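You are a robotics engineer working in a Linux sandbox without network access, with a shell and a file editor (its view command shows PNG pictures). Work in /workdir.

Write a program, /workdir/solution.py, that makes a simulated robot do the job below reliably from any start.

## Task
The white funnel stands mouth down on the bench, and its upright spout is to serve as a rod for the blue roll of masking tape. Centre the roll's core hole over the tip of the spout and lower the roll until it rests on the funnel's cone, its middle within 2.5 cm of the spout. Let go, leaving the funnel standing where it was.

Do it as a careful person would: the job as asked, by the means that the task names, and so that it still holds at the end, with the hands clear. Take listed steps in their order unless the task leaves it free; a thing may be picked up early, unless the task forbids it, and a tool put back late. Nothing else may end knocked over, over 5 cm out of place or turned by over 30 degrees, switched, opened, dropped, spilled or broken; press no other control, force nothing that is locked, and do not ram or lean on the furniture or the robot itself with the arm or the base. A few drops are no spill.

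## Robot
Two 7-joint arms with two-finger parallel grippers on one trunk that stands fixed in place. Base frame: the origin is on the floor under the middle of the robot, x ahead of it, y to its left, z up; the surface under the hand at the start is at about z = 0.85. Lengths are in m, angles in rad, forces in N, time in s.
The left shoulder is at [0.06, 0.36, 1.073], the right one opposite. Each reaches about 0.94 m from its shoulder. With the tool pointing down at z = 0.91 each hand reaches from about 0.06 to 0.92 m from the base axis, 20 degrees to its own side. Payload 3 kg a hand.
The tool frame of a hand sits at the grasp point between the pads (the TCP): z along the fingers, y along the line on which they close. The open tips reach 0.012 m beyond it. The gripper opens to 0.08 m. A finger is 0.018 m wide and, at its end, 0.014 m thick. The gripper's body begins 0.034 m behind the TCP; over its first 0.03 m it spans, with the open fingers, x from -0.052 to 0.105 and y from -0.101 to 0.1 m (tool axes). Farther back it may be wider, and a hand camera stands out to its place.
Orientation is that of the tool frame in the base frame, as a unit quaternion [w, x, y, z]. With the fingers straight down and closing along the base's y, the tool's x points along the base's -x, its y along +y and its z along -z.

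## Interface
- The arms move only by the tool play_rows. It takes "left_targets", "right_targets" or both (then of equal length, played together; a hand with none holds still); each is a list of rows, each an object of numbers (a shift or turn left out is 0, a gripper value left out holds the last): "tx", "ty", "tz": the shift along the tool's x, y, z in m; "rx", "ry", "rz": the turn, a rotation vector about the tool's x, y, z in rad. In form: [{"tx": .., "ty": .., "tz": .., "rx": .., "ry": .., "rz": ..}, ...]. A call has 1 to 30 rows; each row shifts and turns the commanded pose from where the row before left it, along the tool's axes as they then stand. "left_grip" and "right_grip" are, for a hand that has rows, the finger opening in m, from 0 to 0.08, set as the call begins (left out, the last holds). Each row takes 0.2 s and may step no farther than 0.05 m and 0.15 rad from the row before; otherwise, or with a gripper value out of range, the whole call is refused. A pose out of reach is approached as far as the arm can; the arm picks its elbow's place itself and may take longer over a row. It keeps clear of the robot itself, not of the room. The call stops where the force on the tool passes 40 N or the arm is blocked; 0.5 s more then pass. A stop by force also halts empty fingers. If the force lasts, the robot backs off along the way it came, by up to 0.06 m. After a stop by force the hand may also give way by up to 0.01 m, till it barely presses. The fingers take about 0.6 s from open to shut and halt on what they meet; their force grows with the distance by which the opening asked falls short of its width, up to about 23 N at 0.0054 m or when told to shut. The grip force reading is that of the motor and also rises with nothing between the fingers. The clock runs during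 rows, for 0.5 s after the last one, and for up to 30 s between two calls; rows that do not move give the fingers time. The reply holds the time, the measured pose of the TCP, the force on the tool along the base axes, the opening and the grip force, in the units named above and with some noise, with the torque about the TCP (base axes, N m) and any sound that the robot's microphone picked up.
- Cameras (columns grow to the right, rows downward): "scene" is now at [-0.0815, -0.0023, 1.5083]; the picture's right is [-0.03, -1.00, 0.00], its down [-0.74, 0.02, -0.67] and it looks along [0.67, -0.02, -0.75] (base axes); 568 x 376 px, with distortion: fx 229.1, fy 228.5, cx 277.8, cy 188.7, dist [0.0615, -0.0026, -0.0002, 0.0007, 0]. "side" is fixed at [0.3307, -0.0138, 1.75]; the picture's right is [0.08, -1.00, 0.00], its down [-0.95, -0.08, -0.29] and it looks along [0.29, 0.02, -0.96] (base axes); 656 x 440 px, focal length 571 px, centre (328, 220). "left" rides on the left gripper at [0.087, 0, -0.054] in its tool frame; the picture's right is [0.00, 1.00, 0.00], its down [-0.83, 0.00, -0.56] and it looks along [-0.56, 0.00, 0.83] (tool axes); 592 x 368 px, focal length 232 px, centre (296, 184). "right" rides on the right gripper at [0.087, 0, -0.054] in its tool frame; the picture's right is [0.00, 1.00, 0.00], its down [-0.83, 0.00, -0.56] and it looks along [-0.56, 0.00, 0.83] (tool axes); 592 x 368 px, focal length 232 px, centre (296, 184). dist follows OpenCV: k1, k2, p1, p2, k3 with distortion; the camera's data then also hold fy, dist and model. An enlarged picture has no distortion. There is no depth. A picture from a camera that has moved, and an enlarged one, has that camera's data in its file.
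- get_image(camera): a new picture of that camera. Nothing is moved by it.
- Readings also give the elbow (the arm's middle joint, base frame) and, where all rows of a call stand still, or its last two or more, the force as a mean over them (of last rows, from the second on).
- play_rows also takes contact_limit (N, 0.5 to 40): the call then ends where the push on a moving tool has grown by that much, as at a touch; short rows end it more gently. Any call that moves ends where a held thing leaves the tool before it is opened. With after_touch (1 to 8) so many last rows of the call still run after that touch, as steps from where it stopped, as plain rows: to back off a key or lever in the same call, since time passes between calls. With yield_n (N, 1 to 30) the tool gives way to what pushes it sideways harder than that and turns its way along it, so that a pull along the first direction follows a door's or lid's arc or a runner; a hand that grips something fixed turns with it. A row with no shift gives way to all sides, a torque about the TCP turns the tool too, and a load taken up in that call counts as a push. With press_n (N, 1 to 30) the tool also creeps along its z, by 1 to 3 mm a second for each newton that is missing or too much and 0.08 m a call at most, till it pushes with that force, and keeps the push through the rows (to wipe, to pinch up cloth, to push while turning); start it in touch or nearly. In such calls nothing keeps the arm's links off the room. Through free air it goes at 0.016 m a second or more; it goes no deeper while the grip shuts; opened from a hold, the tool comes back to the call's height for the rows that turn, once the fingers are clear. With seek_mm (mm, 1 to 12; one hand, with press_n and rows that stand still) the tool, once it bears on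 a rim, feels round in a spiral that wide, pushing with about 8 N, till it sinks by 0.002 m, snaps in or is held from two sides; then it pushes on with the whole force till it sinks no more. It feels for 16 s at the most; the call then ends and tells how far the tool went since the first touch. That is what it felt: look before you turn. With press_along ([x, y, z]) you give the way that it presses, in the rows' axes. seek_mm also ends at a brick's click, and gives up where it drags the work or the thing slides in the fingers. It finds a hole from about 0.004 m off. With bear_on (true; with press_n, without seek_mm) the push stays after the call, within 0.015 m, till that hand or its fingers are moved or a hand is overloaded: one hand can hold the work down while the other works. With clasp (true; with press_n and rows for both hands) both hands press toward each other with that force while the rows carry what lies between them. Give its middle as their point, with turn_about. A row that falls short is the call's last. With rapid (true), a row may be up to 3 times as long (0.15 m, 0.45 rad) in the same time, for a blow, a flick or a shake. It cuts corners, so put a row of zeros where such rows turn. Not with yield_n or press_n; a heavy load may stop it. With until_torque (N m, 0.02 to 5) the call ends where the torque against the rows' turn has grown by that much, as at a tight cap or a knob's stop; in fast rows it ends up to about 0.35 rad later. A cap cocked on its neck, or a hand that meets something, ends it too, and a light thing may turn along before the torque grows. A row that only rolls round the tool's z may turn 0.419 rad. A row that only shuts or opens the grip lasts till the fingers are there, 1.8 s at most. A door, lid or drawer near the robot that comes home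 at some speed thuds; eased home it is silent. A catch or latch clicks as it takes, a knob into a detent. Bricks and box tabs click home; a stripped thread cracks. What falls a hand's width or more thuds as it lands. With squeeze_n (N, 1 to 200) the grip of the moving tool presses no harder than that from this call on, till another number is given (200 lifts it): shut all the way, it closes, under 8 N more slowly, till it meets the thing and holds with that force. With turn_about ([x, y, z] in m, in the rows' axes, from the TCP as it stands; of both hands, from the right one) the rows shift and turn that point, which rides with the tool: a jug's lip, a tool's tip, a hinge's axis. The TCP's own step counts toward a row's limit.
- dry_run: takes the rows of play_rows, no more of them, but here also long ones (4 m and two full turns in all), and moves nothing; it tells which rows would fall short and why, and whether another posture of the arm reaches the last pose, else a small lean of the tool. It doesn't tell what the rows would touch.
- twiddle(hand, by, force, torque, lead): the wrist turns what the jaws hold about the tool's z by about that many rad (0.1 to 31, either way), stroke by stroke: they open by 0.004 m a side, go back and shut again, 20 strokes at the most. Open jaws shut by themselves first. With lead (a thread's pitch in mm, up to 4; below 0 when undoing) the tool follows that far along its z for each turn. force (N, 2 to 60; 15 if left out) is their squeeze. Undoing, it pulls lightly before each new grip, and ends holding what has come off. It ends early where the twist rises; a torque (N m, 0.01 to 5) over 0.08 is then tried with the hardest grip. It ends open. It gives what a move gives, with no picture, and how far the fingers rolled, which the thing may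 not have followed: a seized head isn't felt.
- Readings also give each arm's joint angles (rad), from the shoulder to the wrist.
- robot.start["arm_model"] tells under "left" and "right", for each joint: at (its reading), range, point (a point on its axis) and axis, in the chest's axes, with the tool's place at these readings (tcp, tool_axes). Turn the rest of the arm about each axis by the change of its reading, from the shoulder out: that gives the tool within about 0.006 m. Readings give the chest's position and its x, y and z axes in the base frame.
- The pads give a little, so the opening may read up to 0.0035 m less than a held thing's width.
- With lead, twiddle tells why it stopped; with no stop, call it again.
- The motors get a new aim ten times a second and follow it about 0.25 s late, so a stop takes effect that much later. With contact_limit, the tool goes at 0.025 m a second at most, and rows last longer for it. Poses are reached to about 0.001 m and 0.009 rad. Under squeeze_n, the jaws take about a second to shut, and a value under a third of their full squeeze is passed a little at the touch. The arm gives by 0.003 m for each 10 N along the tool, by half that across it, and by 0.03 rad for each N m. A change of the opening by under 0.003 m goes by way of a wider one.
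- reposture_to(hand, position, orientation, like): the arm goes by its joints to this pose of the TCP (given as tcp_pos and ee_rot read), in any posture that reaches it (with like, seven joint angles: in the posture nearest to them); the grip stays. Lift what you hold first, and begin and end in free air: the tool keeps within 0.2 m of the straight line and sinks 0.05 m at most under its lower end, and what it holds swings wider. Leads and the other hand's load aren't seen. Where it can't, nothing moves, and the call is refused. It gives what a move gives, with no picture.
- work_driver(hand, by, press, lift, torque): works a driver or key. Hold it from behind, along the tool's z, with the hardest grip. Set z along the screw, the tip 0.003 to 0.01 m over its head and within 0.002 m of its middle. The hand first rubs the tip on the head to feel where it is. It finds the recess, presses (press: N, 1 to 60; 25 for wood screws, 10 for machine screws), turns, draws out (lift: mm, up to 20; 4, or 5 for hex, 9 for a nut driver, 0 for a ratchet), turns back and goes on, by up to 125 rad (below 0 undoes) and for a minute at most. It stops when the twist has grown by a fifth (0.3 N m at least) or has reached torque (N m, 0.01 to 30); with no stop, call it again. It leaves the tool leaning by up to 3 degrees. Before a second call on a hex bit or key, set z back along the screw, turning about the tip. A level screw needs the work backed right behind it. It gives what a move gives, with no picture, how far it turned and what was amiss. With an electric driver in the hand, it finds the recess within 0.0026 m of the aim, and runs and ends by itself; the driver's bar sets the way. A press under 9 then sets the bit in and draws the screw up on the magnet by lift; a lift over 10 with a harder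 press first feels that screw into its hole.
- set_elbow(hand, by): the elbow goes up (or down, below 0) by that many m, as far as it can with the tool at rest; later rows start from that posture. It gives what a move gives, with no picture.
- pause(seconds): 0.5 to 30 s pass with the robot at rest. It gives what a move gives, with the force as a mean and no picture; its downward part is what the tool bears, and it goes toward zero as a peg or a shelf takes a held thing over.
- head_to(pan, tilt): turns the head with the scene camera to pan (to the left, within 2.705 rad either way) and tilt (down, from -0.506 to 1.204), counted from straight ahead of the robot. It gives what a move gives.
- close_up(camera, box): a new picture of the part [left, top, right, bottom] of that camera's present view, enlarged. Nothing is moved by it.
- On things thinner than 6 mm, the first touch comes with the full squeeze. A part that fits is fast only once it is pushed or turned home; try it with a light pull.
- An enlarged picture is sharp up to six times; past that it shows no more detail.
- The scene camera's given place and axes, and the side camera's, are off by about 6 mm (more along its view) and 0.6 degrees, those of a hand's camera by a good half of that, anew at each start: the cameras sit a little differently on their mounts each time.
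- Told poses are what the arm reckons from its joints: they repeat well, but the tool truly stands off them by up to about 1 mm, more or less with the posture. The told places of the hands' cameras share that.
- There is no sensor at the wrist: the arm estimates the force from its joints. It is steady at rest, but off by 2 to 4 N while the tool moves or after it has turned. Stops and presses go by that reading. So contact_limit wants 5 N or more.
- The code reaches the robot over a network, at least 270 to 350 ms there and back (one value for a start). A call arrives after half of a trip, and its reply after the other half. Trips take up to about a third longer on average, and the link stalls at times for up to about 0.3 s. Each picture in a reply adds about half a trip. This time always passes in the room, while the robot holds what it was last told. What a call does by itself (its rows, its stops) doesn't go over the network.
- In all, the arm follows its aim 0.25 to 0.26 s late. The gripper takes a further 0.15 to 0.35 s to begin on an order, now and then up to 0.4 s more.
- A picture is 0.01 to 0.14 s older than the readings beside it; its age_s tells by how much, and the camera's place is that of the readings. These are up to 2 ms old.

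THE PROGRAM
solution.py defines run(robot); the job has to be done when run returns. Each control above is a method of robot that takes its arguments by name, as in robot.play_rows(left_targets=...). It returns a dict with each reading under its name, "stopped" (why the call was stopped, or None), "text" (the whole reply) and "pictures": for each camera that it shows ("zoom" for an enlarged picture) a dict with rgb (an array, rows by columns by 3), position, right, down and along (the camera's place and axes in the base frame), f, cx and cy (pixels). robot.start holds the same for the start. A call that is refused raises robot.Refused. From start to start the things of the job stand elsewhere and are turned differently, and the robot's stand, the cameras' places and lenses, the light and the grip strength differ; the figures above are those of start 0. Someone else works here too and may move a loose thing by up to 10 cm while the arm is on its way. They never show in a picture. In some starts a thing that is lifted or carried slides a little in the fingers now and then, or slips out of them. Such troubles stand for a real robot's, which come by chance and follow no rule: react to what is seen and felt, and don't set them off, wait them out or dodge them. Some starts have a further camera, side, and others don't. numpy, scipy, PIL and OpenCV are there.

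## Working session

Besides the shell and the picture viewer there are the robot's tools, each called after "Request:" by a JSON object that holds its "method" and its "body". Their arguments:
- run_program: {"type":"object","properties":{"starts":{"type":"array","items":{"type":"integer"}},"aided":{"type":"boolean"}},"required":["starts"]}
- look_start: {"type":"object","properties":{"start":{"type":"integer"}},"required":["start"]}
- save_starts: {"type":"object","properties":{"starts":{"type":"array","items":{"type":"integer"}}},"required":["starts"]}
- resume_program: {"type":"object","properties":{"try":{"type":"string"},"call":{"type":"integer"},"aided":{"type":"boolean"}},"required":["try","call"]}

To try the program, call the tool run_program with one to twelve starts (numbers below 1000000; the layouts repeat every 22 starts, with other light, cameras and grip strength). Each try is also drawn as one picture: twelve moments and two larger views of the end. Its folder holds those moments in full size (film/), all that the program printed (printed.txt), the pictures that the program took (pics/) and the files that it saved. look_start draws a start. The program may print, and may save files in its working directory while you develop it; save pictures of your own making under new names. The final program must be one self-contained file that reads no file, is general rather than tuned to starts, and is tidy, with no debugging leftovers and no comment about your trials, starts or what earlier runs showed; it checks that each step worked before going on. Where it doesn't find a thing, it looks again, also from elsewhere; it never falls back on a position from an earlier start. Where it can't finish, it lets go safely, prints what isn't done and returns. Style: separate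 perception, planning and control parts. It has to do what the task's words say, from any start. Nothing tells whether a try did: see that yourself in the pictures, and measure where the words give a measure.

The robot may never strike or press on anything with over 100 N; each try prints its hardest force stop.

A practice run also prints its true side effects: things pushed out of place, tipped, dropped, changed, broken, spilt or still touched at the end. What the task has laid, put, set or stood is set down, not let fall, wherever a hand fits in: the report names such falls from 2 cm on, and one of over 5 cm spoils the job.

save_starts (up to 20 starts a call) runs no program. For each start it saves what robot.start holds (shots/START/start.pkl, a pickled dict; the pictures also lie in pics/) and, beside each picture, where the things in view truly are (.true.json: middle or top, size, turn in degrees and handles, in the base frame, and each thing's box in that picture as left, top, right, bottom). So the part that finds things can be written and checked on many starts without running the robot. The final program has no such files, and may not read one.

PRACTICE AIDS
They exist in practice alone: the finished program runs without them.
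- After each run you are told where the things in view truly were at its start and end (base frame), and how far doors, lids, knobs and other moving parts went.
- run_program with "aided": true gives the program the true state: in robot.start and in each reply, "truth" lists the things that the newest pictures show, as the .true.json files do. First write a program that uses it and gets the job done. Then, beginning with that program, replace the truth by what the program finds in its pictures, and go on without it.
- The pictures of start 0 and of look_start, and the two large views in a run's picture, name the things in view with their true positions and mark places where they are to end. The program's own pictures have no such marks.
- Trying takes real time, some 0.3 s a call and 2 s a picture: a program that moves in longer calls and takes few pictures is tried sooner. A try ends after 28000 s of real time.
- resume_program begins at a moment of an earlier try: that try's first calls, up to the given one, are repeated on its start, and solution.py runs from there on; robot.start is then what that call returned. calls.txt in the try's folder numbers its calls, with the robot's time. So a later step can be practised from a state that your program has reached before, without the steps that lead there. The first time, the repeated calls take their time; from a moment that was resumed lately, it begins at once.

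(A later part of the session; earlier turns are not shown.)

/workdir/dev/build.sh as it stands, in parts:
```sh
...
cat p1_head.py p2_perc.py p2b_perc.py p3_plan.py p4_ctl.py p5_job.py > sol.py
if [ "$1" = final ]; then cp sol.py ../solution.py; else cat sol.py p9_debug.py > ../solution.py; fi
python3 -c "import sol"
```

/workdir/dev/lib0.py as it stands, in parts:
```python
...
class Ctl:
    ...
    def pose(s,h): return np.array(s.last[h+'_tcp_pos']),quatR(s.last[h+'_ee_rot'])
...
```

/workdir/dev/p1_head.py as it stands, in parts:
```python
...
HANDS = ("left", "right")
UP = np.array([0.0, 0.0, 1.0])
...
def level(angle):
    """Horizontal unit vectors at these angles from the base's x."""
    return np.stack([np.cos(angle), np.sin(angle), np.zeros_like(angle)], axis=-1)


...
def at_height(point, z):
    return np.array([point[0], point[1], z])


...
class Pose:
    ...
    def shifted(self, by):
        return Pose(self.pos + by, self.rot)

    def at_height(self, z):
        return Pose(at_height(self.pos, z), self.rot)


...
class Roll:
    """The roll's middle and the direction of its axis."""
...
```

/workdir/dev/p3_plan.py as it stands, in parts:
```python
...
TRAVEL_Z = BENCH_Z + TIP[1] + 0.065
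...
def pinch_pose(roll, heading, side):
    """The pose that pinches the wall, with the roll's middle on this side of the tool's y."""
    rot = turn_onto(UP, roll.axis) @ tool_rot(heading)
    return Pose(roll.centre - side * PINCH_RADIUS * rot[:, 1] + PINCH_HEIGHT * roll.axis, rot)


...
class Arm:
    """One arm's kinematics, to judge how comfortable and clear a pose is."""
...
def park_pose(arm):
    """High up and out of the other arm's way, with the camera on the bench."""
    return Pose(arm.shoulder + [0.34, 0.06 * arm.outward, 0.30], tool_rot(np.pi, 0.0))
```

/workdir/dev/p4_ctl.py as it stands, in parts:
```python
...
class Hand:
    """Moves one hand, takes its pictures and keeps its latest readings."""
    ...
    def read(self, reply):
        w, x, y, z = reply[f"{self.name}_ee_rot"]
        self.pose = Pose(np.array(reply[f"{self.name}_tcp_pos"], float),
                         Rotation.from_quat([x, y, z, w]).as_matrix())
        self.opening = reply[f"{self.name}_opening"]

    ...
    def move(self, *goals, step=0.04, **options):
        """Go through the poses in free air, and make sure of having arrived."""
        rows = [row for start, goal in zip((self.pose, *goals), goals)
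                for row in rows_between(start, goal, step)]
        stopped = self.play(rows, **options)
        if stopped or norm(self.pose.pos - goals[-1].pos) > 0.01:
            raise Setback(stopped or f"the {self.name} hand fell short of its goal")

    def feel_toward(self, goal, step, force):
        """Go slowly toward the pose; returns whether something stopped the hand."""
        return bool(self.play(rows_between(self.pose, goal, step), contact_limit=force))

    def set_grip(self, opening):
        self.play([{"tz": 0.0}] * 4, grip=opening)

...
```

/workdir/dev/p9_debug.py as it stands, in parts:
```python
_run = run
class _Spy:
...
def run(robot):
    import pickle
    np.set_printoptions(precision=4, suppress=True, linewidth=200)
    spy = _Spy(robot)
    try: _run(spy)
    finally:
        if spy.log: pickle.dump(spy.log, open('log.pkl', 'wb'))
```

Request:
{"method": "run_program", "body": {"starts": [1,2,3,5,11,21], "aided": true}}

```text
start 1: the program crashed; ended at 26 s after 10 calls; force stops 0; side effects: none; picture: runs/004_start1/film.png
truly, at the start (base frame, m): masking tape middle [0.632, 0.137, 0.862], turned 128.0 degrees; funnel middle [0.849, -0.167, 0.912], turned -78.0 degrees; cured resin cover middle [0.88, 0.22, 0.858], turned -101.0 degrees; sanding block middle [0.895, 0.075, 0.865], turned -18.0 degrees; resin bracket middle [0.895, 0.39, 0.87], turned -114.0 degrees
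truly, at the end (base frame, m): masking tape middle [0.591, 0.133, 0.862], turned 84.0 degrees; funnel middle [0.849, -0.167, 0.912], turned -78.0 degrees; sanding block middle [0.895, 0.075, 0.865], turned -18.0 degrees; cured resin cover middle [0.88, 0.22, 0.858], turned -101.0 degrees; top drawer unit drawer middle [0.737, 0.28, 0.65], slid to 0.0 (shut 0.0, open 0.375); resin bracket middle [0.895, 0.39, 0.87], turned -114.0 degrees; sponge middle [1.02, -0.02, 0.866]
truly, parts that move: top drawer unit drawer slides from 0 (shut) to 375 (open) mm: 0 at the start, 0 to 0 on the way, 0 at the end; second drawer unit drawer slides from 0 (shut) to 375 (open) mm: 0 at the start, 0 to 0 on the way, 0 at the end
Roll(centre=array([0.6317, 0.1383, 0.8625]), axis=array([0., 0., 1.])) [ 0.85   -0.1562  0.85  ] Plan(hand='right', side=-1, heading=np.float64(-0.3305095200472177))
#1 left t=5.2 rows=11 [0.4002, 0.4206, 1.3728] F [-0.1, -0.7, -0.6] o 0.0801 0.1 q [ 0.1 -0.5 -0.1  1.8 -0.1  1.9 -0.1]  
#2 right t=8.2 rows=11 [0.5712, 0.0858, 1.0697] F [-1.9, -0.7, 2.3] o 0.0451 0.1 q [ 0.5  0.4  0.3  1.5 -0.1  1.2  0.3]  
#3 get_image {'camera': 'right'}  TAPE [0.632, 0.137, 0.862] tilt 0 FUNNEL [ 0.8469 -0.1572  0.912 ] tilt 0
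  roll [0.6296 0.1344 0.8689] 0.83 -> [0.6296 0.1344 0.8625] [0. 0. 0. 0. 0. 0.]
#4 right t=13.8 rows=21 [0.5112, 0.126, 1.0404] F [2.6, 3.3, -0.8] o 0.0451 0.0 q [ 0.6  0.3  0.4  1.8 -1.2  1.1 -1.2]  
#5 get_image {'camera': 'right'}  TAPE [0.632, 0.137, 0.862] tilt 0 FUNNEL [ 0.8469 -0.1572  0.912 ] tilt 0
  roll [0.63   0.1374 0.8688] 0.86 -> [0.6323 0.1367 0.8625] [-0.002   0.0003  0.0038 -0.0002  0.0002 -0.0003]
#6 right t=17.4 rows=11 [0.6172, 0.094, 0.9089] F [3.2, 2.2, 0.2] o 0.0451 0.0 q [ 0.6  0.6  0.3  1.7 -1.4  0.9 -1.1]  
#7 get_image {'camera': 'right'}  TAPE [0.632, 0.137, 0.862] tilt 0 FUNNEL [ 0.8469 -0.1572  0.912 ] tilt 0
  roll [0.6321 0.1367 0.8639] 0.89 -> [0.6324 0.1365 0.8625] [-0.0029  0.0004  0.0049  0.0003  0.0008 -0.0003]
#8 right t=20.6 rows=9 [0.6185, 0.0935, 0.8747] F [0.9, 1.1, 0.3] o 0.0451 0.1 q [ 0.6  0.7  0.2  1.7 -1.4  0.9 -1. ]  
#9 right t=22.8 rows=4 [0.6184, 0.0935, 0.8749] F [0.7, 1.1, -0.1] o 0.0188 27.4 q [ 0.6  0.7  0.2  1.7 -1.4  0.9 -1. ]  
#10 right t=25.4 rows=9 [0.6169, 0.0926, 1.0251] F [-1.1, 1.1, -0.3] o 0.0 21.2 q [ 0.6  0.5  0.3  1.7 -1.2  1.  -1.3] stopped in row 9 (right hand): the held thing left the tool; the commanded pose is now the measured one 
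Traceback (most recent call last):
  File "solution.py", line 684, in run
    try: _run(spy)
         ~~~~^^^^^
  File "solution.py", line 637, in run
    hand.move(g.at_height(TRAVEL_Z),step=0.025)
    ~~~~~~~~~^^^^^^^^^^^^^^^^^^^^^^^^^^^^^^^^^^
  File "solution.py", line 594, in move
    raise Setback(stopped or f"the {self.name} hand fell short of its goal")
<run_path>.Setback: stopped in row 9 (right hand): the held thing left the tool; the commanded pose is now the measured one

start 2: the program ran to its end; ended at 50 s after 26 calls; force stops 0; side effects: none; picture: runs/004_start2/film.png
truly, at the start (base frame, m): masking tape middle [0.562, 0.217, 0.862], turned 43.0 degrees; funnel middle [0.628, -0.08, 0.912], turned -102.0 degrees; sanding block middle [0.845, 0.075, 0.865], turned -18.0 degrees; support scrap middle [0.925, -0.153, 0.865], turned -90.0 degrees
truly, at the end (base frame, m): masking tape middle [0.631, -0.069, 0.896], turned 18.0 degrees; funnel middle [0.632, -0.085, 0.912], turned -101.0 degrees; sanding block middle [0.845, 0.075, 0.865], turned -18.0 degrees
truly, parts that move: top drawer unit drawer slides from 0 (shut) to 375 (open) mm: 0 at the start, 0 to 0 on the way, 0 at the end; second drawer unit drawer slides from 0 (shut) to 375 (open) mm: 0 at the start, 0 to 0 on the way, 0 at the end
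4, -0.146, 1.041] tilt 0 FUNNEL [ 0.6301 -0.0702  0.912 ] tilt 0
  held [ 0.4536 -0.1464  1.0403] 0.2 0.81 Roll(centre=array([-0.0075,  0.0462,  0.0094]), axis=array([ 0.7679, -0.0003, -0.6406]))
  funnel [ 0.6303 -0.0704  0.85  ] [(array([ 0.6303, -0.0704,  0.85  ]), np.float64(0.7166666666666667))]
#14 left t=31.3 rows=13 [0.611, -0.0278, 1.0179] F [1.8, 0.5, 1.1] o 0.0192 34.9 q [ 0.4  0.4  0.4  1.9 -1.3  1.  -1.2]  
#15 get_image {'camera': 'left'}  TAPE [0.631, -0.069, 1.006] tilt 0 FUNNEL [ 0.6301 -0.0702  0.912 ] tilt 0
  held [ 0.6311 -0.0705  1.0056] 0.3 0.82 Roll(centre=array([-0.0075,  0.0462,  0.0094]), axis=array([ 0.768 ,  0.0006, -0.6405]))
#16 left t=34.3 rows=8 [0.6097, -0.0272, 0.9613] F [0.8, 2.4, 0.6] o 0.0192 35.2 q [ 0.4  0.4  0.4  1.9 -1.4  1.  -1.1]  
#17 get_image {'camera': 'left'}  TAPE [0.63, -0.069, 0.95] tilt 0 FUNNEL [ 0.6301 -0.0702  0.912 ] tilt 0
  held [ 0.6294 -0.0698  0.9494] 0.3 0.89 Roll(centre=array([-0.0075,  0.0462,  0.0093]), axis=array([ 0.7681,  0.0001, -0.6403]))
#18 left t=36.5 rows=5 [0.6097, -0.0235, 0.9324] F [-0.1, 0.0, -1.2] o 0.0192 34.7 q [ 0.4  0.5  0.4  1.9 -1.4  0.9 -1. ]  
#19 left t=39.9 rows=17 [0.6087, -0.0238, 0.9134] F [0.1, 1.7, 0.7] o 0.0192 34.6 q [ 0.4  0.5  0.3  1.9 -1.4  0.9 -1. ] stopped in row 13 (left hand): the force on the tool changed by as much as was asked; the commanded pose now lies on the row's line, as far along as the tool got 
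#20 get_image {'camera': 'left'}  TAPE [0.629, -0.066, 0.902] tilt 0 FUNNEL [ 0.6301 -0.0702  0.912 ] tilt 0
  held [ 0.6285 -0.0665  0.9014] 0.2 0.77 Roll(centre=array([-0.0075,  0.0462,  0.0093]), axis=array([ 0.7678,  0.0004, -0.6407]))
#21 left t=42.4 rows=4 [0.6088, -0.0238, 0.9135] F [0.7, 1.6, 0.4] o 0.0241 0.1 q [ 0.4  0.5  0.4  1.9 -1.4  0.9 -1. ]  
#22 get_image {'camera': 'left'}  TAPE [0.631, -0.069, 0.896] tilt 10 FUNNEL [ 0.6339 -0.0752  0.912 ] tilt 0
#23 left t=44.6 rows=5 [0.6075, -0.0222, 0.9218] F [2.2, 1.1, -0.6] o 0.0241 0.1 q [ 0.4  0.5  0.4  1.9 -1.4  0.9 -1. ]  
#24 left t=46.6 rows=6 [0.6073, -0.0219, 0.951] F [0.5, 0.5, -2.5] o 0.0302 0.1 q [ 0.4  0.4  0.4  1.9 -1.4  0.9 -1. ]  
#25 left t=49.6 rows=11 [0.487, -0.0724, 1.0397] F [2.3, 0.4, 0.1] o 0.0302 0.0 q [ 0.5  0.2  0.5  2.  -1.1  1.1 -1.1]  
#26 get_image {'camera': 'left'}  TAPE [0.631, -0.069, 0.896] tilt 10 FUNNEL [ 0.6339 -0.0752  0.912 ] tilt 0
(Roll(centre=array([ 0.6295, -0.07  ,  0.8967]), axis=array([-0.0739,  0.1513,  0.9857])), np.float64(0.7569444444444444))

start 3: the program ran to its end; ended at 54 s after 26 calls; force stops 0; side effects: none; picture: runs/004_start3/film.png
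truly, at the start (base frame, m): masking tape middle [0.667, 0.162, 0.862], turned 5.0 degrees; funnel middle [0.67, -0.176, 0.912], turned 10.0 degrees; cured resin cover middle [0.83, 0.17, 0.858], turned -101.0 degrees; resin bracket middle [0.845, 0.34, 0.87], turned -114.0 degrees; sanding block middle [0.845, 0.025, 0.865], turned -18.0 degrees
truly, at the end (base frame, m): masking tape middle [0.662, -0.176, 0.896], turned -24.0 degrees; funnel middle [0.671, -0.18, 0.912], turned 7.0 degrees; sanding block middle [0.845, 0.025, 0.865], turned -18.0 degrees; support scrap middle [0.925, -0.203, 0.865], turned -90.0 degrees
truly, parts that move: top drawer unit drawer slides from 0 (shut) to 375 (open) mm: 0 at the start, 0 to 0 on the way, 0 at the end; second drawer unit drawer slides from 0 (shut) to 375 (open) mm: 0 at the start, 0 to 0 on the way, 0 at the end
2, 1.041] tilt 0 FUNNEL [ 0.6602 -0.1777  0.912 ] tilt 0
  held [ 0.4742 -0.193   1.0405] 0.2 0.92 Roll(centre=array([-0.0083,  0.0475,  0.0097]), axis=array([ 0.7606,  0.0009, -0.6492]))
  funnel [ 0.6628 -0.1781  0.85  ] [(array([ 0.6628, -0.1781,  0.85  ]), np.float64(0.6724137931034483))]
#14 left t=33.0 rows=13 [0.656, -0.1302, 1.0159] F [-0.5, 1.3, -0.6] o 0.0187 43.7 q [ 0.5  0.6  0.3  1.6 -1.3  0.8 -1.5]  
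#15 get_image {'camera': 'left'}  TAPE [0.661, -0.176, 1.005] tilt 0 FUNNEL [ 0.6602 -0.1777  0.912 ] tilt 0
  held [ 0.6619 -0.1766  1.004 ] 0.3 0.89 Roll(centre=array([-0.0083,  0.0475,  0.0097]), axis=array([ 0.7619, -0.0016, -0.6477]))
#16 left t=36.1 rows=8 [0.657, -0.1315, 0.9625] F [0.0, 0.5, -2.8] o 0.0187 44.3 q [ 0.5  0.7  0.3  1.6 -1.4  0.7 -1.4]  
#17 get_image {'camera': 'left'}  TAPE [0.662, -0.178, 0.951] tilt 0 FUNNEL [ 0.6602 -0.1777  0.912 ] tilt 0
  held [ 0.6625 -0.1781  0.9499] 0.4 0.9 Roll(centre=array([-0.0084,  0.0475,  0.0097]), axis=array([ 0.761 , -0.001 , -0.6487]))
#18 left t=38.9 rows=6 [0.6571, -0.1265, 0.9321] F [-1.2, 0.2, -1.3] o 0.0187 43.9 q [ 0.5  0.7  0.3  1.6 -1.4  0.7 -1.3]  
#19 left t=42.8 rows=17 [0.6585, -0.1265, 0.9127] F [-0.1, 0.1, -0.1] o 0.0187 43.8 q [ 0.6  0.7  0.2  1.6 -1.5  0.7 -1.2] stopped in row 15 (left hand): the force on the tool changed by as much as was asked; the commanded pose now lies on the row's line, as far along as the tool got 
#20 get_image {'camera': 'left'}  TAPE [0.663, -0.173, 0.902] tilt 1 FUNNEL [ 0.6612 -0.1757  0.912 ] tilt 0
  held [ 0.664  -0.173   0.9009] 0.6 0.79 Roll(centre=array([-0.0084,  0.0475,  0.0097]), axis=array([ 0.7615, -0.0001, -0.6482]))
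#21 left t=45.2 rows=4 [0.6586, -0.1264, 0.9127] F [-0.3, -0.1, -0.9] o 0.0237 0.1 q [ 0.6  0.7  0.2  1.6 -1.5  0.7 -1.2]  
#22 get_image {'camera': 'left'}  TAPE [0.662, -0.176, 0.896] tilt 8 FUNNEL [ 0.6611 -0.1812  0.912 ] tilt 0
#23 left t=47.7 rows=5 [0.6583, -0.1246, 0.9204] F [-0.4, -0.9, -2.6] o 0.0237 0.0 q [ 0.6  0.7  0.2  1.6 -1.5  0.7 -1.3]  
#24 left t=49.8 rows=6 [0.6581, -0.124, 0.9503] F [-1.3, -0.3, -2.9] o 0.0297 0.1 q [ 0.5  0.7  0.2  1.6 -1.4  0.7 -1.3]  
#25 left t=52.9 rows=11 [0.5286, -0.1312, 1.0404] F [2.2, 0.9, -0.7] o 0.0297 0.1 q [ 0.6  0.3  0.4  1.9 -1.3  0.8 -1.3]  
#26 get_image {'camera': 'left'}  TAPE [0.662, -0.176, 0.896] tilt 8 FUNNEL [ 0.6611 -0.1812  0.912 ] tilt 0
(Roll(centre=array([ 0.6636, -0.176 ,  0.8959]), axis=array([0.0342, 0.1228, 0.9918])), np.float64(0.804861111111111))

start 5: the program crashed; ended at 25 s after 10 calls; force stops 0; side effects: none; picture: runs/004_start5/film.png
truly, at the start (base frame, m): masking tape middle [0.664, 0.071, 0.862], turned -74.0 degrees; funnel middle [0.649, -0.088, 0.912], turned -4.0 degrees
truly, at the end (base frame, m): masking tape middle [0.665, 0.069, 0.862], turned -79.0 degrees; funnel middle [0.649, -0.088, 0.912], turned -4.0 degrees; sanding block middle [0.845, 0.025, 0.865], turned -18.0 degrees; cured resin cover middle [0.83, 0.17, 0.858], turned -101.0 degrees; sponge middle [0.97, -0.07, 0.866]; resin bracket middle [0.845, 0.34, 0.87], turned -114.0 degrees; top drawer unit drawer middle [0.687, 0.23, 0.65], slid to 0.0 (shut 0.0, open 0.375); scrap tub middle [0.95, -0.23, 0.88], turned -90.0 degrees
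truly, parts that move: top drawer unit drawer slides from 0 (shut) to 375 (open) mm: 0 at the start, 0 to 0 on the way, 0 at the end; second drawer unit drawer slides from 0 (shut) to 375 (open) mm: 0 at the start, 0 to 0 on the way, 0 at the end
Roll(centre=array([0.6601, 0.072 , 0.8625]), axis=array([0., 0., 1.])) [ 0.6422 -0.0841  0.85  ] Plan(hand='right', side=-1, heading=np.float64(-0.6851483033478849))
#1 left t=4.5 rows=9 [0.4002, 0.4212, 1.3734] F [1.2, -1.5, -0.3] o 0.08 0.1 q [ 0.1 -0.5 -0.1  1.8 -0.1  1.9 -0.1]  
#2 right t=7.3 rows=9 [0.5948, 0.0255, 1.0708] F [-0.5, 1.0, 1.3] o 0.045 0.1 q [ 0.4  0.4  0.3  1.6 -0.1  1.2  0.2]  
#3 get_image {'camera': 'right'}  TAPE [0.664, 0.071, 0.862] tilt 0 FUNNEL [ 0.639  -0.0873  0.912 ] tilt 0
  roll [0.663  0.0728 0.8679] 0.82 -> [0.663  0.0728 0.8625] [0. 0. 0. 0. 0. 0.]
#4 right t=12.5 rows=18 [0.5491, 0.1072, 1.0397] F [0.6, 2.8, -1.6] o 0.045 0.0 q [ 0.7  0.5  0.3  1.6 -1.   1.4 -1.1]  
#5 get_image {'camera': 'right'}  TAPE [0.664, 0.071, 0.862] tilt 0 FUNNEL [ 0.639  -0.0873  0.912 ] tilt 0
  roll [0.6614 0.0716 0.865 ] 0.85 -> [0.665  0.0716 0.8625] [ 0.     -0.0017  0.0029  0.001   0.0011  0.0005]
#6 right t=16.3 rows=11 [0.6341, 0.0346, 0.9086] F [0.2, 4.4, -0.5] o 0.045 0.0 q [ 0.6  0.7  0.2  1.6 -1.2  1.1 -1. ]  
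#7 get_image {'camera': 'right'}  TAPE [0.664, 0.071, 0.862] tilt 0 FUNNEL [ 0.639  -0.0873  0.912 ] tilt 0
  roll [0.666  0.0719 0.8645] 0.84 -> [0.6652 0.0716 0.8625] [-0.0014 -0.0006  0.0033  0.0052  0.0039  0.0009]
#8 right t=19.9 rows=10 [0.6337, 0.0353, 0.874] F [0.5, -0.6, 0.2] o 0.045 0.1 q [ 0.6  0.7  0.2  1.6 -1.2  1.1 -0.9]  
#9 right t=22.1 rows=4 [0.6337, 0.0352, 0.8741] F [0.5, -0.5, -0.5] o 0.0186 27.5 q [ 0.6  0.7  0.2  1.6 -1.2  1.1 -0.9]  
#10 right t=24.9 rows=9 [0.635, 0.0353, 1.0291] F [0.5, -1.0, 0.6] o 0.0 21.5 q [ 0.6  0.5  0.3  1.6 -1.1  1.2 -1.2] stopped in row 9 (right hand): the held thing left the tool; the commanded pose is now the measured one 
Traceback (most recent call last):
  File "solution.py", line 684, in run
    try: _run(spy)
         ~~~~^^^^^
  File "solution.py", line 637, in run
    hand.move(g.at_height(TRAVEL_Z),step=0.025)
    ~~~~~~~~~^^^^^^^^^^^^^^^^^^^^^^^^^^^^^^^^^^
  File "solution.py", line 594, in move
    raise Setback(stopped or f"the {self.name} hand fell short of its goal")
<run_path>.Setback: stopped in row 9 (right hand): the held thing left the tool; the commanded pose is now the measured one

start 11: the program ran to its end; ended at 55 s after 26 calls; force stops 0; side effects: none; picture: runs/004_start11/film.png
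truly, at the start (base frame, m): masking tape middle [0.551, 0.293, 0.862], turned -157.0 degrees; funnel middle [0.534, -0.424, 0.912], turned -113.0 degrees; cured resin cover middle [0.78, 0.22, 0.858], turned -101.0 degrees; microfibre cloth middle [0.852, -0.432, 0.853], its own corners [[0.732, -0.309, 0.853], [0.727, -0.543, 0.854], [0.964, -0.55, 0.853], [0.969, -0.316, 0.853]], 100% lying open; sanding block middle [0.795, 0.075, 0.865], turned -18.0 degrees; support scrap middle [0.875, -0.207, 0.865], turned -75.0 degrees
truly, at the end (base frame, m): masking tape middle [0.534, -0.415, 0.897], turned 114.0 degrees; funnel middle [0.537, -0.423, 0.912], turned -113.0 degrees
truly, parts that move: top drawer unit drawer slides from 0 (shut) to 375 (open) mm: 0 at the start, 0 to 0 on the way, 0 at the end; second drawer unit drawer slides from 0 (shut) to 375 (open) mm: 0 at the start, 0 to 0 on the way, 0 at the end
04] tilt 4 FUNNEL [ 0.5379 -0.4148  0.912 ] tilt 0
  held [ 0.5073 -0.2214  1.0381] 3.6 0.82 Roll(centre=array([-0.0093, -0.0459,  0.0104]), axis=array([ 0.7946, -0.0002, -0.6071]))
  funnel [ 0.5373 -0.4148  0.85  ] [(array([ 0.5373, -0.4148,  0.85  ]), np.float64(0.6833333333333333))]
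#14 right t=35.7 rows=13 [0.493, -0.4209, 1.0205] F [0.2, -1.2, 0.3] o 0.0165 35.1 q [ 0.2 -0.2 -0.   2.5 -1.1  1.2 -0.9]  
#15 get_image {'camera': 'right'}  TAPE [0.538, -0.416, 1.008] tilt 0 FUNNEL [ 0.5379 -0.4148  0.912 ] tilt 0
  held [ 0.5376 -0.4158  1.0063] 0.3 0.82 Roll(centre=array([-0.0092, -0.0459,  0.0103]), axis=array([ 0.7965, -0.0042, -0.6046]))
#16 right t=38.6 rows=8 [0.493, -0.4203, 0.9633] F [0.7, 2.1, -0.4] o 0.0165 34.7 q [ 0.2 -0.1 -0.   2.6 -1.1  1.1 -0.8]  
#17 get_image {'camera': 'right'}  TAPE [0.539, -0.416, 0.951] tilt 1 FUNNEL [ 0.5379 -0.4148  0.912 ] tilt 0
  held [ 0.5378 -0.415   0.9497] 0.3 0.82 Roll(centre=array([-0.0092, -0.0459,  0.0103]), axis=array([ 0.7955, -0.0034, -0.606 ]))
#18 right t=40.9 rows=5 [0.4871, -0.4202, 0.9342] F [0.3, 0.6, 0.3] o 0.0165 35.3 q [ 0.2 -0.  -0.   2.6 -1.2  1.  -0.7]  
#19 right t=44.5 rows=18 [0.4876, -0.4199, 0.9138] F [0.2, 0.4, 0.8] o 0.0165 35.3 q [ 0.2  0.  -0.   2.6 -1.2  1.  -0.6] stopped in row 14 (right hand): the force on the tool changed by as much as was asked; the commanded pose now lies on the row's line, as far along as the tool got 
#20 get_image {'camera': 'right'}  TAPE [0.533, -0.415, 0.901] tilt 0 FUNNEL [ 0.5369 -0.4158  0.913 ] tilt 0
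  held [ 0.5325 -0.4144  0.8998] 0.4 0.72 Roll(centre=array([-0.0092, -0.0459,  0.0102]), axis=array([ 0.7944, -0.0041, -0.6074]))
#21 right t=46.9 rows=4 [0.4869, -0.42, 0.9137] F [0.7, 0.4, -0.2] o 0.0216 0.0 q [ 0.2  0.  -0.   2.6 -1.2  1.  -0.6]  
#22 get_image {'camera': 'right'}  TAPE [0.534, -0.415, 0.897] tilt 9 FUNNEL [ 0.5409 -0.4138  0.912 ] tilt 0
#23 right t=49.1 rows=5 [0.4852, -0.4211, 0.9218] F [2.3, -0.5, 0.5] o 0.0216 0.1 q [ 0.2  0.  -0.   2.6 -1.2  1.  -0.7]  
#24 right t=51.1 rows=6 [0.485, -0.4204, 0.9522] F [0.1, 0.7, -0.4] o 0.0276 0.0 q [ 0.2 -0.1 -0.   2.6 -1.2  1.1 -0.7]  
#25 right t=54.1 rows=11 [0.4654, -0.2919, 1.0403] F [1.4, -1.1, 0.5] o 0.0276 0.0 q [ 0.4 -0.2  0.1  2.5 -0.8  1.3 -0.8]  
#26 get_image {'camera': 'right'}  TAPE [0.534, -0.415, 0.897] tilt 9 FUNNEL [ 0.5409 -0.4138  0.912 ] tilt 0
(Roll(centre=array([ 0.5334, -0.4136,  0.897 ]), axis=array([-0.1559, -0.0097,  0.9877])), np.float64(0.7756944444444445))

start 21: the program crashed; ended at 23 s after 10 calls; force stops 0; side effects: none; picture: runs/004_start21/film.png
truly, at the start (base frame, m): masking tape middle [0.612, 0.436, 0.862], turned -68.0 degrees; funnel middle [0.65, 0.003, 0.912], turned -165.0 degrees
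truly, at the end (base frame, m): masking tape middle [0.605, 0.44, 0.862], turned -88.0 degrees; funnel middle [0.65, 0.003, 0.912], turned -165.0 degrees; resin bracket middle [0.895, 0.44, 0.87], turned -114.0 degrees; cured resin cover middle [0.88, 0.27, 0.858], turned -101.0 degrees; steel drip tray middle [0.935, 0.53, 0.86], turned -90.0 degrees; top drawer unit drawer middle [0.737, 0.33, 0.65], slid to 0.0 (shut 0.0, open 0.375); resin knob middle [0.975, 0.53, 0.871], turned -78.0 degrees
truly, parts that move: top drawer unit drawer slides from 0 (shut) to 375 (open) mm: 0 at the start, 0 to 0 on the way, 0 at the end; second drawer unit drawer slides from 0 (shut) to 375 (open) mm: 0 at the start, 0 to 0 on the way, 0 at the end
Roll(centre=array([0.6135, 0.4333, 0.8625]), axis=array([0., 0., 1.])) [0.6598 0.0045 0.85  ] Plan(hand='left', side=1, heading=np.float64(1.1786387774759883))
#1 right t=5.2 rows=11 [0.3999, -0.4195, 1.3737] F [0.0, -0.1, 0.5] o 0.0801 0.2 q [ 0.3 -0.6 -0.3  1.8 -0.2  1.9  0. ]  
#2 left t=7.4 rows=7 [0.5339, 0.4229, 1.0703] F [0.7, 2.8, -0.5] o 0.045 0.0 q [-0.  -0.2 -0.1  2.3 -0.   1.  -0.7]  
#3 get_image {'camera': 'left'}  TAPE [0.612, 0.436, 0.862] tilt 0 FUNNEL [0.6597 0.0056 0.912 ] tilt 0
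  roll [0.6131 0.4325 0.8612] 0.84 -> [0.6131 0.4325 0.8625] [0. 0. 0. 0. 0. 0.]
#4 left t=11.6 rows=15 [0.5278, 0.348, 1.0405] F [4.7, 6.4, -1.7] o 0.045 0.0 q [ 0.1 -0.2  0.2  2.5 -1.   1.  -1. ]  
#5 get_image {'camera': 'left'}  TAPE [0.612, 0.436, 0.862] tilt 0 FUNNEL [0.6597 0.0056 0.912 ] tilt 0
  roll [0.61   0.4348 0.8588] 0.93 -> [0.6112 0.4349 0.8625] [ 0.0022  0.0011 -0.0008 -0.0007  0.001  -0.0006]
#6 left t=15.1 rows=11 [0.5675, 0.4549, 0.9094] F [5.2, 5.3, -1.8] o 0.045 0.1 q [-0.   0.2  0.   2.4 -1.5  0.8 -0.8]  
#7 get_image {'camera': 'left'}  TAPE [0.612, 0.436, 0.862] tilt 0 FUNNEL [0.6597 0.0056 0.912 ] tilt 0
  roll [0.6117 0.4352 0.8609] 0.83 -> [0.6113 0.435  0.8625] [ 0.0027  0.0009 -0.0018 -0.0009  0.0012 -0.0006]
#8 left t=18.1 rows=9 [0.5683, 0.4545, 0.8744] F [-1.8, -0.1, 0.7] o 0.045 0.1 q [-0.   0.3  0.   2.4 -1.5  0.8 -0.7]  
#9 left t=20.1 rows=4 [0.5684, 0.4546, 0.8745] F [-1.7, 0.8, 0.4] o 0.0171 26.7 q [-0.   0.3  0.   2.4 -1.5  0.8 -0.7]  
#10 left t=22.6 rows=9 [0.5675, 0.4517, 1.0219] F [-1.9, 0.1, 1.4] o 0.0 20.8 q [-0.  -0.1  0.   2.4 -1.2  0.9 -1.1] stopped in row 9 (left hand): the held thing left the tool; the commanded pose is now the measured one 
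Traceback (most recent call last):
  File "solution.py", line 684, in run
    try: _run(spy)
         ~~~~^^^^^
  File "solution.py", line 637, in run
    hand.move(g.at_height(TRAVEL_Z),step=0.025)
    ~~~~~~~~~^^^^^^^^^^^^^^^^^^^^^^^^^^^^^^^^^^
  File "solution.py", line 594, in move
    raise Setback(stopped or f"the {self.name} hand fell short of its goal")
<run_path>.Setback: stopped in row 9 (left hand): the held thing left the tool; the commanded pose is now the measured one
```

```bash
cd /workdir/dev; python3 - <<'E'
s=open('p9_debug.py').read()
s=s.replace('''    spy = _Spy(robot)
    try: _run(spy)
    finally:
''','''    spy = _Spy(robot)
    import sys
    class Tee:
        f = open('debug.txt', 'w'); o = sys.stdout; buf = ''
        def write(s, t):
            s.f.write(t); s.buf += t
            if s.buf.endswith('\\n'):
                if s.buf[0] not in '# ': s.o.write(s.buf)
                s.buf = ''; s.f.flush()
        def flush(s): s.o.flush()
    sys.stdout = Tee()
    try: _run(spy)
    finally:
        sys.stdout = Tee.o
''')
open('p9_debug.py','w').write(s)
E
cat > e2.py <<'E'
def run(robot):
    hands={n:Hand(robot,n) for n in HANDS}; arms={n:Arm(robot.start,n) for n in HANDS}
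    hand,arm=hands['right'],arms['right']; hands['left'].move(park_pose(arms['left']))
    def tr():
        t=[t for t in robot.get_image(camera='right')['truth'] if t['name']=='masking tape'][0]; return Roll(np.array(t['centre']),UP),t['tilt']
    T=[t for t in robot.start['truth'] if t['name']=='masking tape'][0]; roll=Roll(at_height(T['centre'],0.8625),UP)
    hd=-0.33; side=-1
    hand.move(pinch_pose(roll,hd,side).at_height(TRAVEL_Z),grip=0.045)
    for dz,df in [(-0.006,0.002),(-0.003,0.001),(0,0),(0,0.003),(0,-0.003),(0.003,0)]:
        roll=Roll(at_height(tr()[0].centre,0.8625),UP)
        g=pinch_pose(roll,hd,side).shifted(dz*UP+df*level(hd))
        hand.move(g.shifted(0.04*UP),grip=0.045); hand.move(g,step=0.01); hand.set_grip(0); out=[hand.opening]
        try:
            for z in (0.03,0.03,0.16,0.16):
                hand.move(g.shifted(z*UP),step=0.025); r,t=tr(); out.append((hand.opening,t,round(float(hand.pose.pos[2]-r.centre[2]),4)))
            hand.move(g.shifted(0.02*UP)); hand.feel_toward(g,0.004,6)
        except Setback as e: out.append(('LOST',z))
        print(dz,df,out)
        hand.set_grip(0.045); hand.move(hand.pose.at_height(1.0))
E
cat p1_head.py p2_perc.py p2b_perc.py p3_plan.py p4_ctl.py e2.py p9_debug.py > ../solution.py; cat ../runs/004_start1/calls.txt | tail -3
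```

```text
8 20.6 s play_rows
9 22.8 s play_rows
10 25.4 s play_rows
```

Request:
{"method": "run_program", "body": {"starts": [1,0], "aided": true}}

```text
start 1: the program ran to its end; ended at 144 s after 93 calls; force stops 0; side effects: none; picture: runs/005_start1/film.png
truly, at the start (base frame, m): masking tape middle [0.632, 0.137, 0.862], turned 128.0 degrees; funnel middle [0.849, -0.167, 0.912], turned -78.0 degrees; cured resin cover middle [0.88, 0.22, 0.858], turned -101.0 degrees; sanding block middle [0.895, 0.075, 0.865], turned -18.0 degrees; resin bracket middle [0.895, 0.39, 0.87], turned -114.0 degrees
truly, at the end (base frame, m): masking tape middle [0.656, 0.118, 0.862], turned 144.0 degrees; funnel middle [0.849, -0.167, 0.912], turned -78.0 degrees; sanding block middle [0.895, 0.075, 0.865], turned -18.0 degrees; cured resin cover middle [0.88, 0.22, 0.858], turned -101.0 degrees; sponge middle [1.02, -0.02, 0.866]; top drawer unit drawer middle [0.737, 0.28, 0.65], slid to 0.0 (shut 0.0, open 0.375); resin bracket middle [0.895, 0.39, 0.87], turned -114.0 degrees; support scrap middle [0.975, -0.153, 0.865], turned -90.0 degrees
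truly, parts that move: top drawer unit drawer slides from 0 (shut) to 375 (open) mm: 0 at the start, 0 to 0 on the way, 0 at the end; second drawer unit drawer slides from 0 (shut) to 375 (open) mm: 0 at the start, 0 to 0 on the way, 0 at the end
-0.006 0.002 [0.0188, (0.0188, 0, 0.0058), (0.0188, 0, 0.0062), (0.0188, 0, 0.0061), (0.0188, 0, 0.0054)]
-0.003 0.001 [0.0182, (0.0182, 1, 0.0095), (0.0182, 1, 0.009), (0.0182, 1, 0.0099), (0.0182, 0, 0.01)]
0 0 [0.0182, (0.0182, 0, 0.012), (0.0182, 0, 0.0115), ('LOST', 0.16)]
0 0.003 [0.0168, (0.0168, 1, 0.0108), (0.0168, 0, 0.0107), (0.0168, 1, 0.0112), (0.0168, 0, 0.0115)]
0 -0.003 [0.0171, (0.0171, 1, 0.0118), (0.0171, 0, 0.0115), (0.0171, 0, 0.0122), (0.0171, 1, 0.0123)]
0.003 0 [0.0165, (0.0165, 0, 0.0151), (0.0165, 0, 0.0156), (0.0165, 0, 0.0155), (0.0165, 0, 0.0149)]

start 0: the program ran to its end; ended at 131 s after 86 calls; force stops 0; side effects: none; picture: runs/005_start0/film.png
truly, at the start (base frame, m): masking tape middle [0.567, 0.114, 0.862], turned -123.0 degrees; funnel middle [0.697, -0.101, 0.912], turned 8.0 degrees; cured resin cover middle [0.78, 0.27, 0.858], turned -101.0 degrees; sanding block middle [0.795, 0.125, 0.865], turned -18.0 degrees
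truly, at the end (base frame, m): masking tape middle [0.549, 0.079, 0.862], turned -147.0 degrees; funnel middle [0.697, -0.101, 0.912], turned 8.0 degrees; sanding block middle [0.795, 0.125, 0.865], turned -18.0 degrees; cured resin cover middle [0.78, 0.27, 0.858], turned -101.0 degrees; support scrap middle [0.875, -0.103, 0.865], turned -90.0 degrees; sponge middle [0.92, 0.03, 0.866]; support scrap middle [0.875, -0.157, 0.865], turned -75.0 degrees; scrap tub middle [0.9, -0.13, 0.88], turned -90.0 degrees; support scrap middle [0.925, -0.103, 0.865], turned -60.0 degrees
truly, parts that move: top drawer unit drawer slides from 0 (shut) to 375 (open) mm: 0 at the start, 0 to 0 on the way, 0 at the end; second drawer unit drawer slides from 0 (shut) to 375 (open) mm: 0 at the start, 0 to 0 on the way, 0 at the end
-0.006 0.002 [0.0175, (0.0175, 0, 0.0054), (0.0175, 0, 0.0053), (0.0175, 0, 0.006), (0.0175, 0, 0.005)]
-0.003 0.001 [0.0185, (0.0185, 0, 0.0087), (0.0185, 0, 0.0085), ('LOST', 0.16)]
0 0 [0.0193, (0.0193, 0, 0.0114), (0.0193, 1, 0.012), (0.0193, 1, 0.0124), (0.0193, 0, 0.0119)]
0 0.003 [0.0186, (0.0186, 1, 0.0119), (0.0186, 0, 0.0122), (0.0186, 1, 0.012), (0.0186, 1, 0.0114)]
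0 -0.003 [0.0188, (0.0188, 0, 0.0113), (0.0188, 0, 0.0109), (0.0188, 0, 0.0113), (0.0188, 0, 0.0106)]
0.003 0 [0.0182, (0.0, 0, 0.0449), ('LOST', 0.03)]
```

```bash
cd /workdir/dev; grep -B4 -A1 'left the tool' ../runs/005_start0/debug.txt | cut -c1-200;  grep -B4 '^0.003' ../runs/005_start0/debug.txt | cut -c1-200; cat > e2.py <<'E'
def run(robot):
    hands={n:Hand(robot,n) for n in HANDS}; arms={n:Arm(robot.start,n) for n in HANDS}
    hand,arm=hands['right'],arms['right']; hands['left'].move(park_pose(arms['left']))
    def tr():
        t=[t for t in robot.pose['truth'] if t['name']=='masking tape'][0]; return Roll(np.array(t['centre']),UP),t['tilt']
    roll=Roll(at_height(tr()[0].centre,0.8625),UP)
    hd=-0.33; side=-1; home=roll
    hand.move(pinch_pose(roll,hd,side).at_height(TRAVEL_Z),grip=0.045)
    res=[]
    for rep in range(2):
      for dz,df in [(-0.006,0.002),(-0.003,0.001),(0,0)]:
       for step in (0.01,0.025,0.04):
        roll=Roll(at_height(tr()[0].centre,0.8625),UP)
        g=pinch_pose(roll,hd,side).shifted(dz*UP+df*level(hd)); h=pinch_pose(home,hd,side).shifted(dz*UP)
        hand.move(g.shifted(0.04*UP),grip=0.045); hand.move(g,step=0.01); hand.set_grip(0); o=hand.opening
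        try:
            hand.move(g.shifted(0.16*UP),step=step); r,t=tr(); d=round(1000*(hand.pose.pos[2]-r.centre[2]-0.0115-dz))
            hand.move(h.shifted(0.16*UP+[0,0.05,0]),h.shifted(0.02*UP),step=step); r,t2=tr(); d2=round(1000*(hand.pose.pos[2]-r.centre[2]-0.0115-dz)); hand.feel_toward(h,0.004,6); res.append(f'{dz*1000:.0f}/{step}:{t},{d},{t2},{d2}')
        except Setback as e: res.append(f'{dz*1000:.0f}/{step}:LOST@{hand.pose.pos[2]:.3f},t{robot.pose["time"]}'); print(' ',robot.pose['text'].replace('\n','|'))
        hand.set_grip(0.045); hand.move(hand.pose.at_height(0.93))
    print(' '.join(res))
E
cat p1_head.py p2_perc.py p2b_perc.py p3_plan.py p4_ctl.py e2.py p9_debug.py > ../solution.py
```

```text
#23 right t=40.3 rows=4 [0.5582, 0.0669, 0.9007] F [0.6, 1.3, -1.6] o 0.0185 22.9 q [ 0.5  0.5  0.4  1.9 -1.4  1.  -0.9]  
#24 get_image {'camera': 'right'}  TAPE [0.576, 0.109, 0.892] tilt 0 FUNNEL [ 0.6871 -0.1024  0.912 ] tilt 0
#25 right t=41.8 rows=1 [0.5582, 0.067, 0.9015] F [1.2, 0.8, -1.9] o 0.0185 22.9 q [ 0.5  0.5  0.4  1.9 -1.4  1.  -0.9]  
#26 get_image {'camera': 'right'}  TAPE [0.576, 0.109, 0.893] tilt 0 FUNNEL [ 0.6871 -0.1024  0.912 ] tilt 0
#27 right t=44.7 rows=8 [0.5576, 0.0665, 1.0186] F [1.0, 2.7, 1.2] o 0.0 18.5 q [ 0.5  0.3  0.4  1.9 -1.3  1.  -1.2] stopped in row 8 (right hand): the held thing left the tool; the commanded pose is 
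-0.003 0.001 [0.0185, (0.0185, 0, 0.0087), (0.0185, 0, 0.0085), ('LOST', 0.16)]
--
#80 right t=121.7 rows=6 [0.533, 0.0361, 0.8774] F [3.1, 1.9, -1.4] o 0.0447 0.2 q [ 0.5  0.5  0.3  2.1 -1.5  0.9 -0.8]  
#81 right t=123.9 rows=4 [0.5332, 0.0359, 0.8775] F [1.8, 1.4, 0.0] o 0.0182 22.7 q [ 0.5  0.5  0.3  2.1 -1.5  0.9 -0.8]  
#82 right t=125.5 rows=4 [0.5331, 0.0356, 0.9069] F [2.3, 1.5, -0.6] o 0.0 16.9 q [ 0.5  0.4  0.4  2.1 -1.4  0.9 -0.9]  
#83 get_image {'camera': 'right'}  TAPE [0.549, 0.079, 0.862] tilt 0 FUNNEL [ 0.6871 -0.1024  0.912 ] tilt 0
#84 right t=127.0 rows=1 [0.5331, 0.0355, 0.9067] F [2.3, 0.3, 0.1] o 0.0 16.5 q [ 0.5  0.4  0.4  2.1 -1.4  0.9 -0.9] stopped in row 1 (right hand): the held thing left the tool; the commanded pose is
0.003 0 [0.0182, (0.0, 0, 0.0449), ('LOST', 0.03)]
#81 right t=123.9 rows=4 [0.5332, 0.0359, 0.8775] F [1.8, 1.4, 0.0] o 0.0182 22.7 q [ 0.5  0.5  0.3  2.1 -1.5  0.9 -0.8]  
#82 right t=125.5 rows=4 [0.5331, 0.0356, 0.9069] F [2.3, 1.5, -0.6] o 0.0 16.9 q [ 0.5  0.4  0.4  2.1 -1.4  0.9 -0.9]  
#83 get_image {'camera': 'right'}  TAPE [0.549, 0.079, 0.862] tilt 0 FUNNEL [ 0.6871 -0.1024  0.912 ] tilt 0
#84 right t=127.0 rows=1 [0.5331, 0.0355, 0.9067] F [2.3, 0.3, 0.1] o 0.0 16.5 q [ 0.5  0.4  0.4  2.1 -1.4  0.9 -0.9] stopped in row 1 (right hand): the held thing left the tool; the commanded pose is
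0.003 0 [0.0182, (0.0, 0, 0.0449), ('LOST', 0.03)]
```

Request:
{"method": "run_program", "body": {"starts": [1,0,4], "aided": true}}

```text
start 1: the program ran to its end; ended at 303 s after 136 calls; force stops 0; side effects: none; picture: runs/006_start1/film.png
truly, at the start (base frame, m): masking tape middle [0.632, 0.137, 0.862], turned 128.0 degrees; funnel middle [0.849, -0.167, 0.912], turned -78.0 degrees; cured resin cover middle [0.88, 0.22, 0.858], turned -101.0 degrees; sanding block middle [0.895, 0.075, 0.865], turned -18.0 degrees; resin bracket middle [0.895, 0.39, 0.87], turned -114.0 degrees
truly, at the end (base frame, m): masking tape middle [0.634, 0.136, 0.862], turned 66.0 degrees; funnel middle [0.849, -0.167, 0.912], turned -78.0 degrees; sanding block middle [0.895, 0.075, 0.865], turned -18.0 degrees; cured resin cover middle [0.88, 0.22, 0.858], turned -101.0 degrees; top drawer unit drawer middle [0.737, 0.28, 0.65], slid to 0.0 (shut 0.0, open 0.375); resin bracket middle [0.895, 0.39, 0.87], turned -114.0 degrees; sponge middle [1.02, -0.02, 0.866]; support scrap middle [0.975, -0.153, 0.865], turned -90.0 degrees
truly, parts that move: top drawer unit drawer slides from 0 (shut) to 375 (open) mm: 0 at the start, 0 to 0 on the way, 0 at the end; second drawer unit drawer slides from 0 (shut) to 375 (open) mm: 0 at the start, 0 to 0 on the way, 0 at the end
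-6/0.01:LOST@0.957,t18.5 -6/0.025:0,0,0,0 -6/0.04:6,10,6,9 -3/0.01:0,-2,0,-1 -3/0.025:0,0,0,0 -3/0.04:0,-1,0,-1 0/0.01:0,0,0,-1 0/0.025:0,-1,0,0 0/0.04:1,0,0,-1 -6/0.01:0,-2,1,-1 -6/0.025:1,-1,0,-1 -6/0.04:12,11,12,11 -3/0.01:LOST@0.925,t232.3 -3/0.025:LOST@0.982,t243.6 -3/0.04:7,7,8,7 0/0.01:LOST@0.934,t271.3 0/0.025:LOST@0.996,t282.1 0/0.04:0,-1,0,-1

start 0: the program ran to its end; ended at 270 s after 126 calls; force stops 0; side effects: none; picture: runs/006_start0/film.png
truly, at the start (base frame, m): masking tape middle [0.567, 0.114, 0.862], turned -123.0 degrees; funnel middle [0.697, -0.101, 0.912], turned 8.0 degrees; cured resin cover middle [0.78, 0.27, 0.858], turned -101.0 degrees; sanding block middle [0.795, 0.125, 0.865], turned -18.0 degrees
truly, at the end (base frame, m): masking tape middle [0.496, -0.026, 0.862], turned -32.0 degrees; funnel middle [0.697, -0.101, 0.912], turned 8.0 degrees; sanding block middle [0.795, 0.125, 0.865], turned -18.0 degrees; support scrap middle [0.875, -0.103, 0.865], turned -90.0 degrees; support scrap middle [0.875, -0.157, 0.865], turned -75.0 degrees; scrap tub middle [0.9, -0.13, 0.88], turned -90.0 degrees; cured resin cover middle [0.78, 0.27, 0.858], turned -101.0 degrees; sponge middle [0.92, 0.03, 0.866]; support scrap middle [0.925, -0.103, 0.865], turned -60.0 degrees
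truly, parts that move: top drawer unit drawer slides from 0 (shut) to 375 (open) mm: 0 at the start, 0 to 0 on the way, 0 at the end; second drawer unit drawer slides from 0 (shut) to 375 (open) mm: 0 at the start, 0 to 0 on the way, 0 at the end
-6/0.01:0,1,0,1 -6/0.025:LOST@1.016,t41.2 -6/0.04:0,0,0,0 -3/0.01:LOST@0.938,t69.2 -3/0.025:0,0,0,1 -3/0.04:LOST@1.008,t96.9 0/0.01:LOST@0.933,t108.5 0/0.025:0,0,0,-1 0/0.04:0,1,1,1 -6/0.01:LOST@0.987,t152.7 -6/0.025:LOST@1.027,t164.4 -6/0.04:LOST@1.027,t176.1 -3/0.01:1,1,1,2 -3/0.025:2,2,1,1 -3/0.04:LOST@1.031,t228.8 0/0.01:LOST@1.000,t242.7 0/0.025:LOST@0.980,t254.8 0/0.04:LOST@1.034,t266.0

start 4: the program ran to its end; ended at 307 s after 135 calls; force stops 0; side effects: none; picture: runs/006_start4/film.png
truly, at the start (base frame, m): masking tape middle [0.593, 0.149, 0.862], turned -135.0 degrees; funnel middle [0.709, -0.138, 0.912], turned -159.0 degrees; cured resin cover middle [0.83, 0.22, 0.858], turned -101.0 degrees
truly, at the end (base frame, m): masking tape middle [0.552, 0.078, 0.862], turned -38.0 degrees; funnel middle [0.709, -0.138, 0.912], turned -159.0 degrees; sanding block middle [0.845, 0.075, 0.865], turned -18.0 degrees; cured resin cover middle [0.83, 0.22, 0.858], turned -101.0 degrees; top drawer unit drawer middle [0.687, 0.28, 0.65], slid to 0.0 (shut 0.0, open 0.375); sponge middle [0.97, -0.02, 0.866]; resin bracket middle [0.845, 0.39, 0.87], turned -114.0 degrees; support scrap middle [0.925, -0.153, 0.865], turned -90.0 degrees; scrap tub middle [0.95, -0.18, 0.88], turned -90.0 degrees
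truly, parts that move: top drawer unit drawer slides from 0 (shut) to 375 (open) mm: 0 at the start, 0 to 0 on the way, 0 at the end; second drawer unit drawer slides from 0 (shut) to 375 (open) mm: 0 at the start, 0 to 0 on the way, 0 at the end
-6/0.01:LOST@0.934,t17.7 -6/0.025:3,6,3,6 -6/0.04:5,12,5,12 -3/0.01:1,-1,0,-1 -3/0.025:0,0,1,1 -3/0.04:0,0,0,0 0/0.01:0,-2,0,-1 0/0.025:LOST@0.997,t140.4 0/0.04:0,0,0,20 -6/0.01:0,0,0,-1 -6/0.025:0,-1,0,22 -6/0.04:0,1,0,0 -3/0.01:LOST@1.030,t225.2 -3/0.025:LOST@1.032,t238.3 -3/0.04:0,0,0,-1 0/0.01:1,1,1,1 0/0.025:LOST@1.024,t289.1 0/0.04:LOST@1.034,t302.3
```

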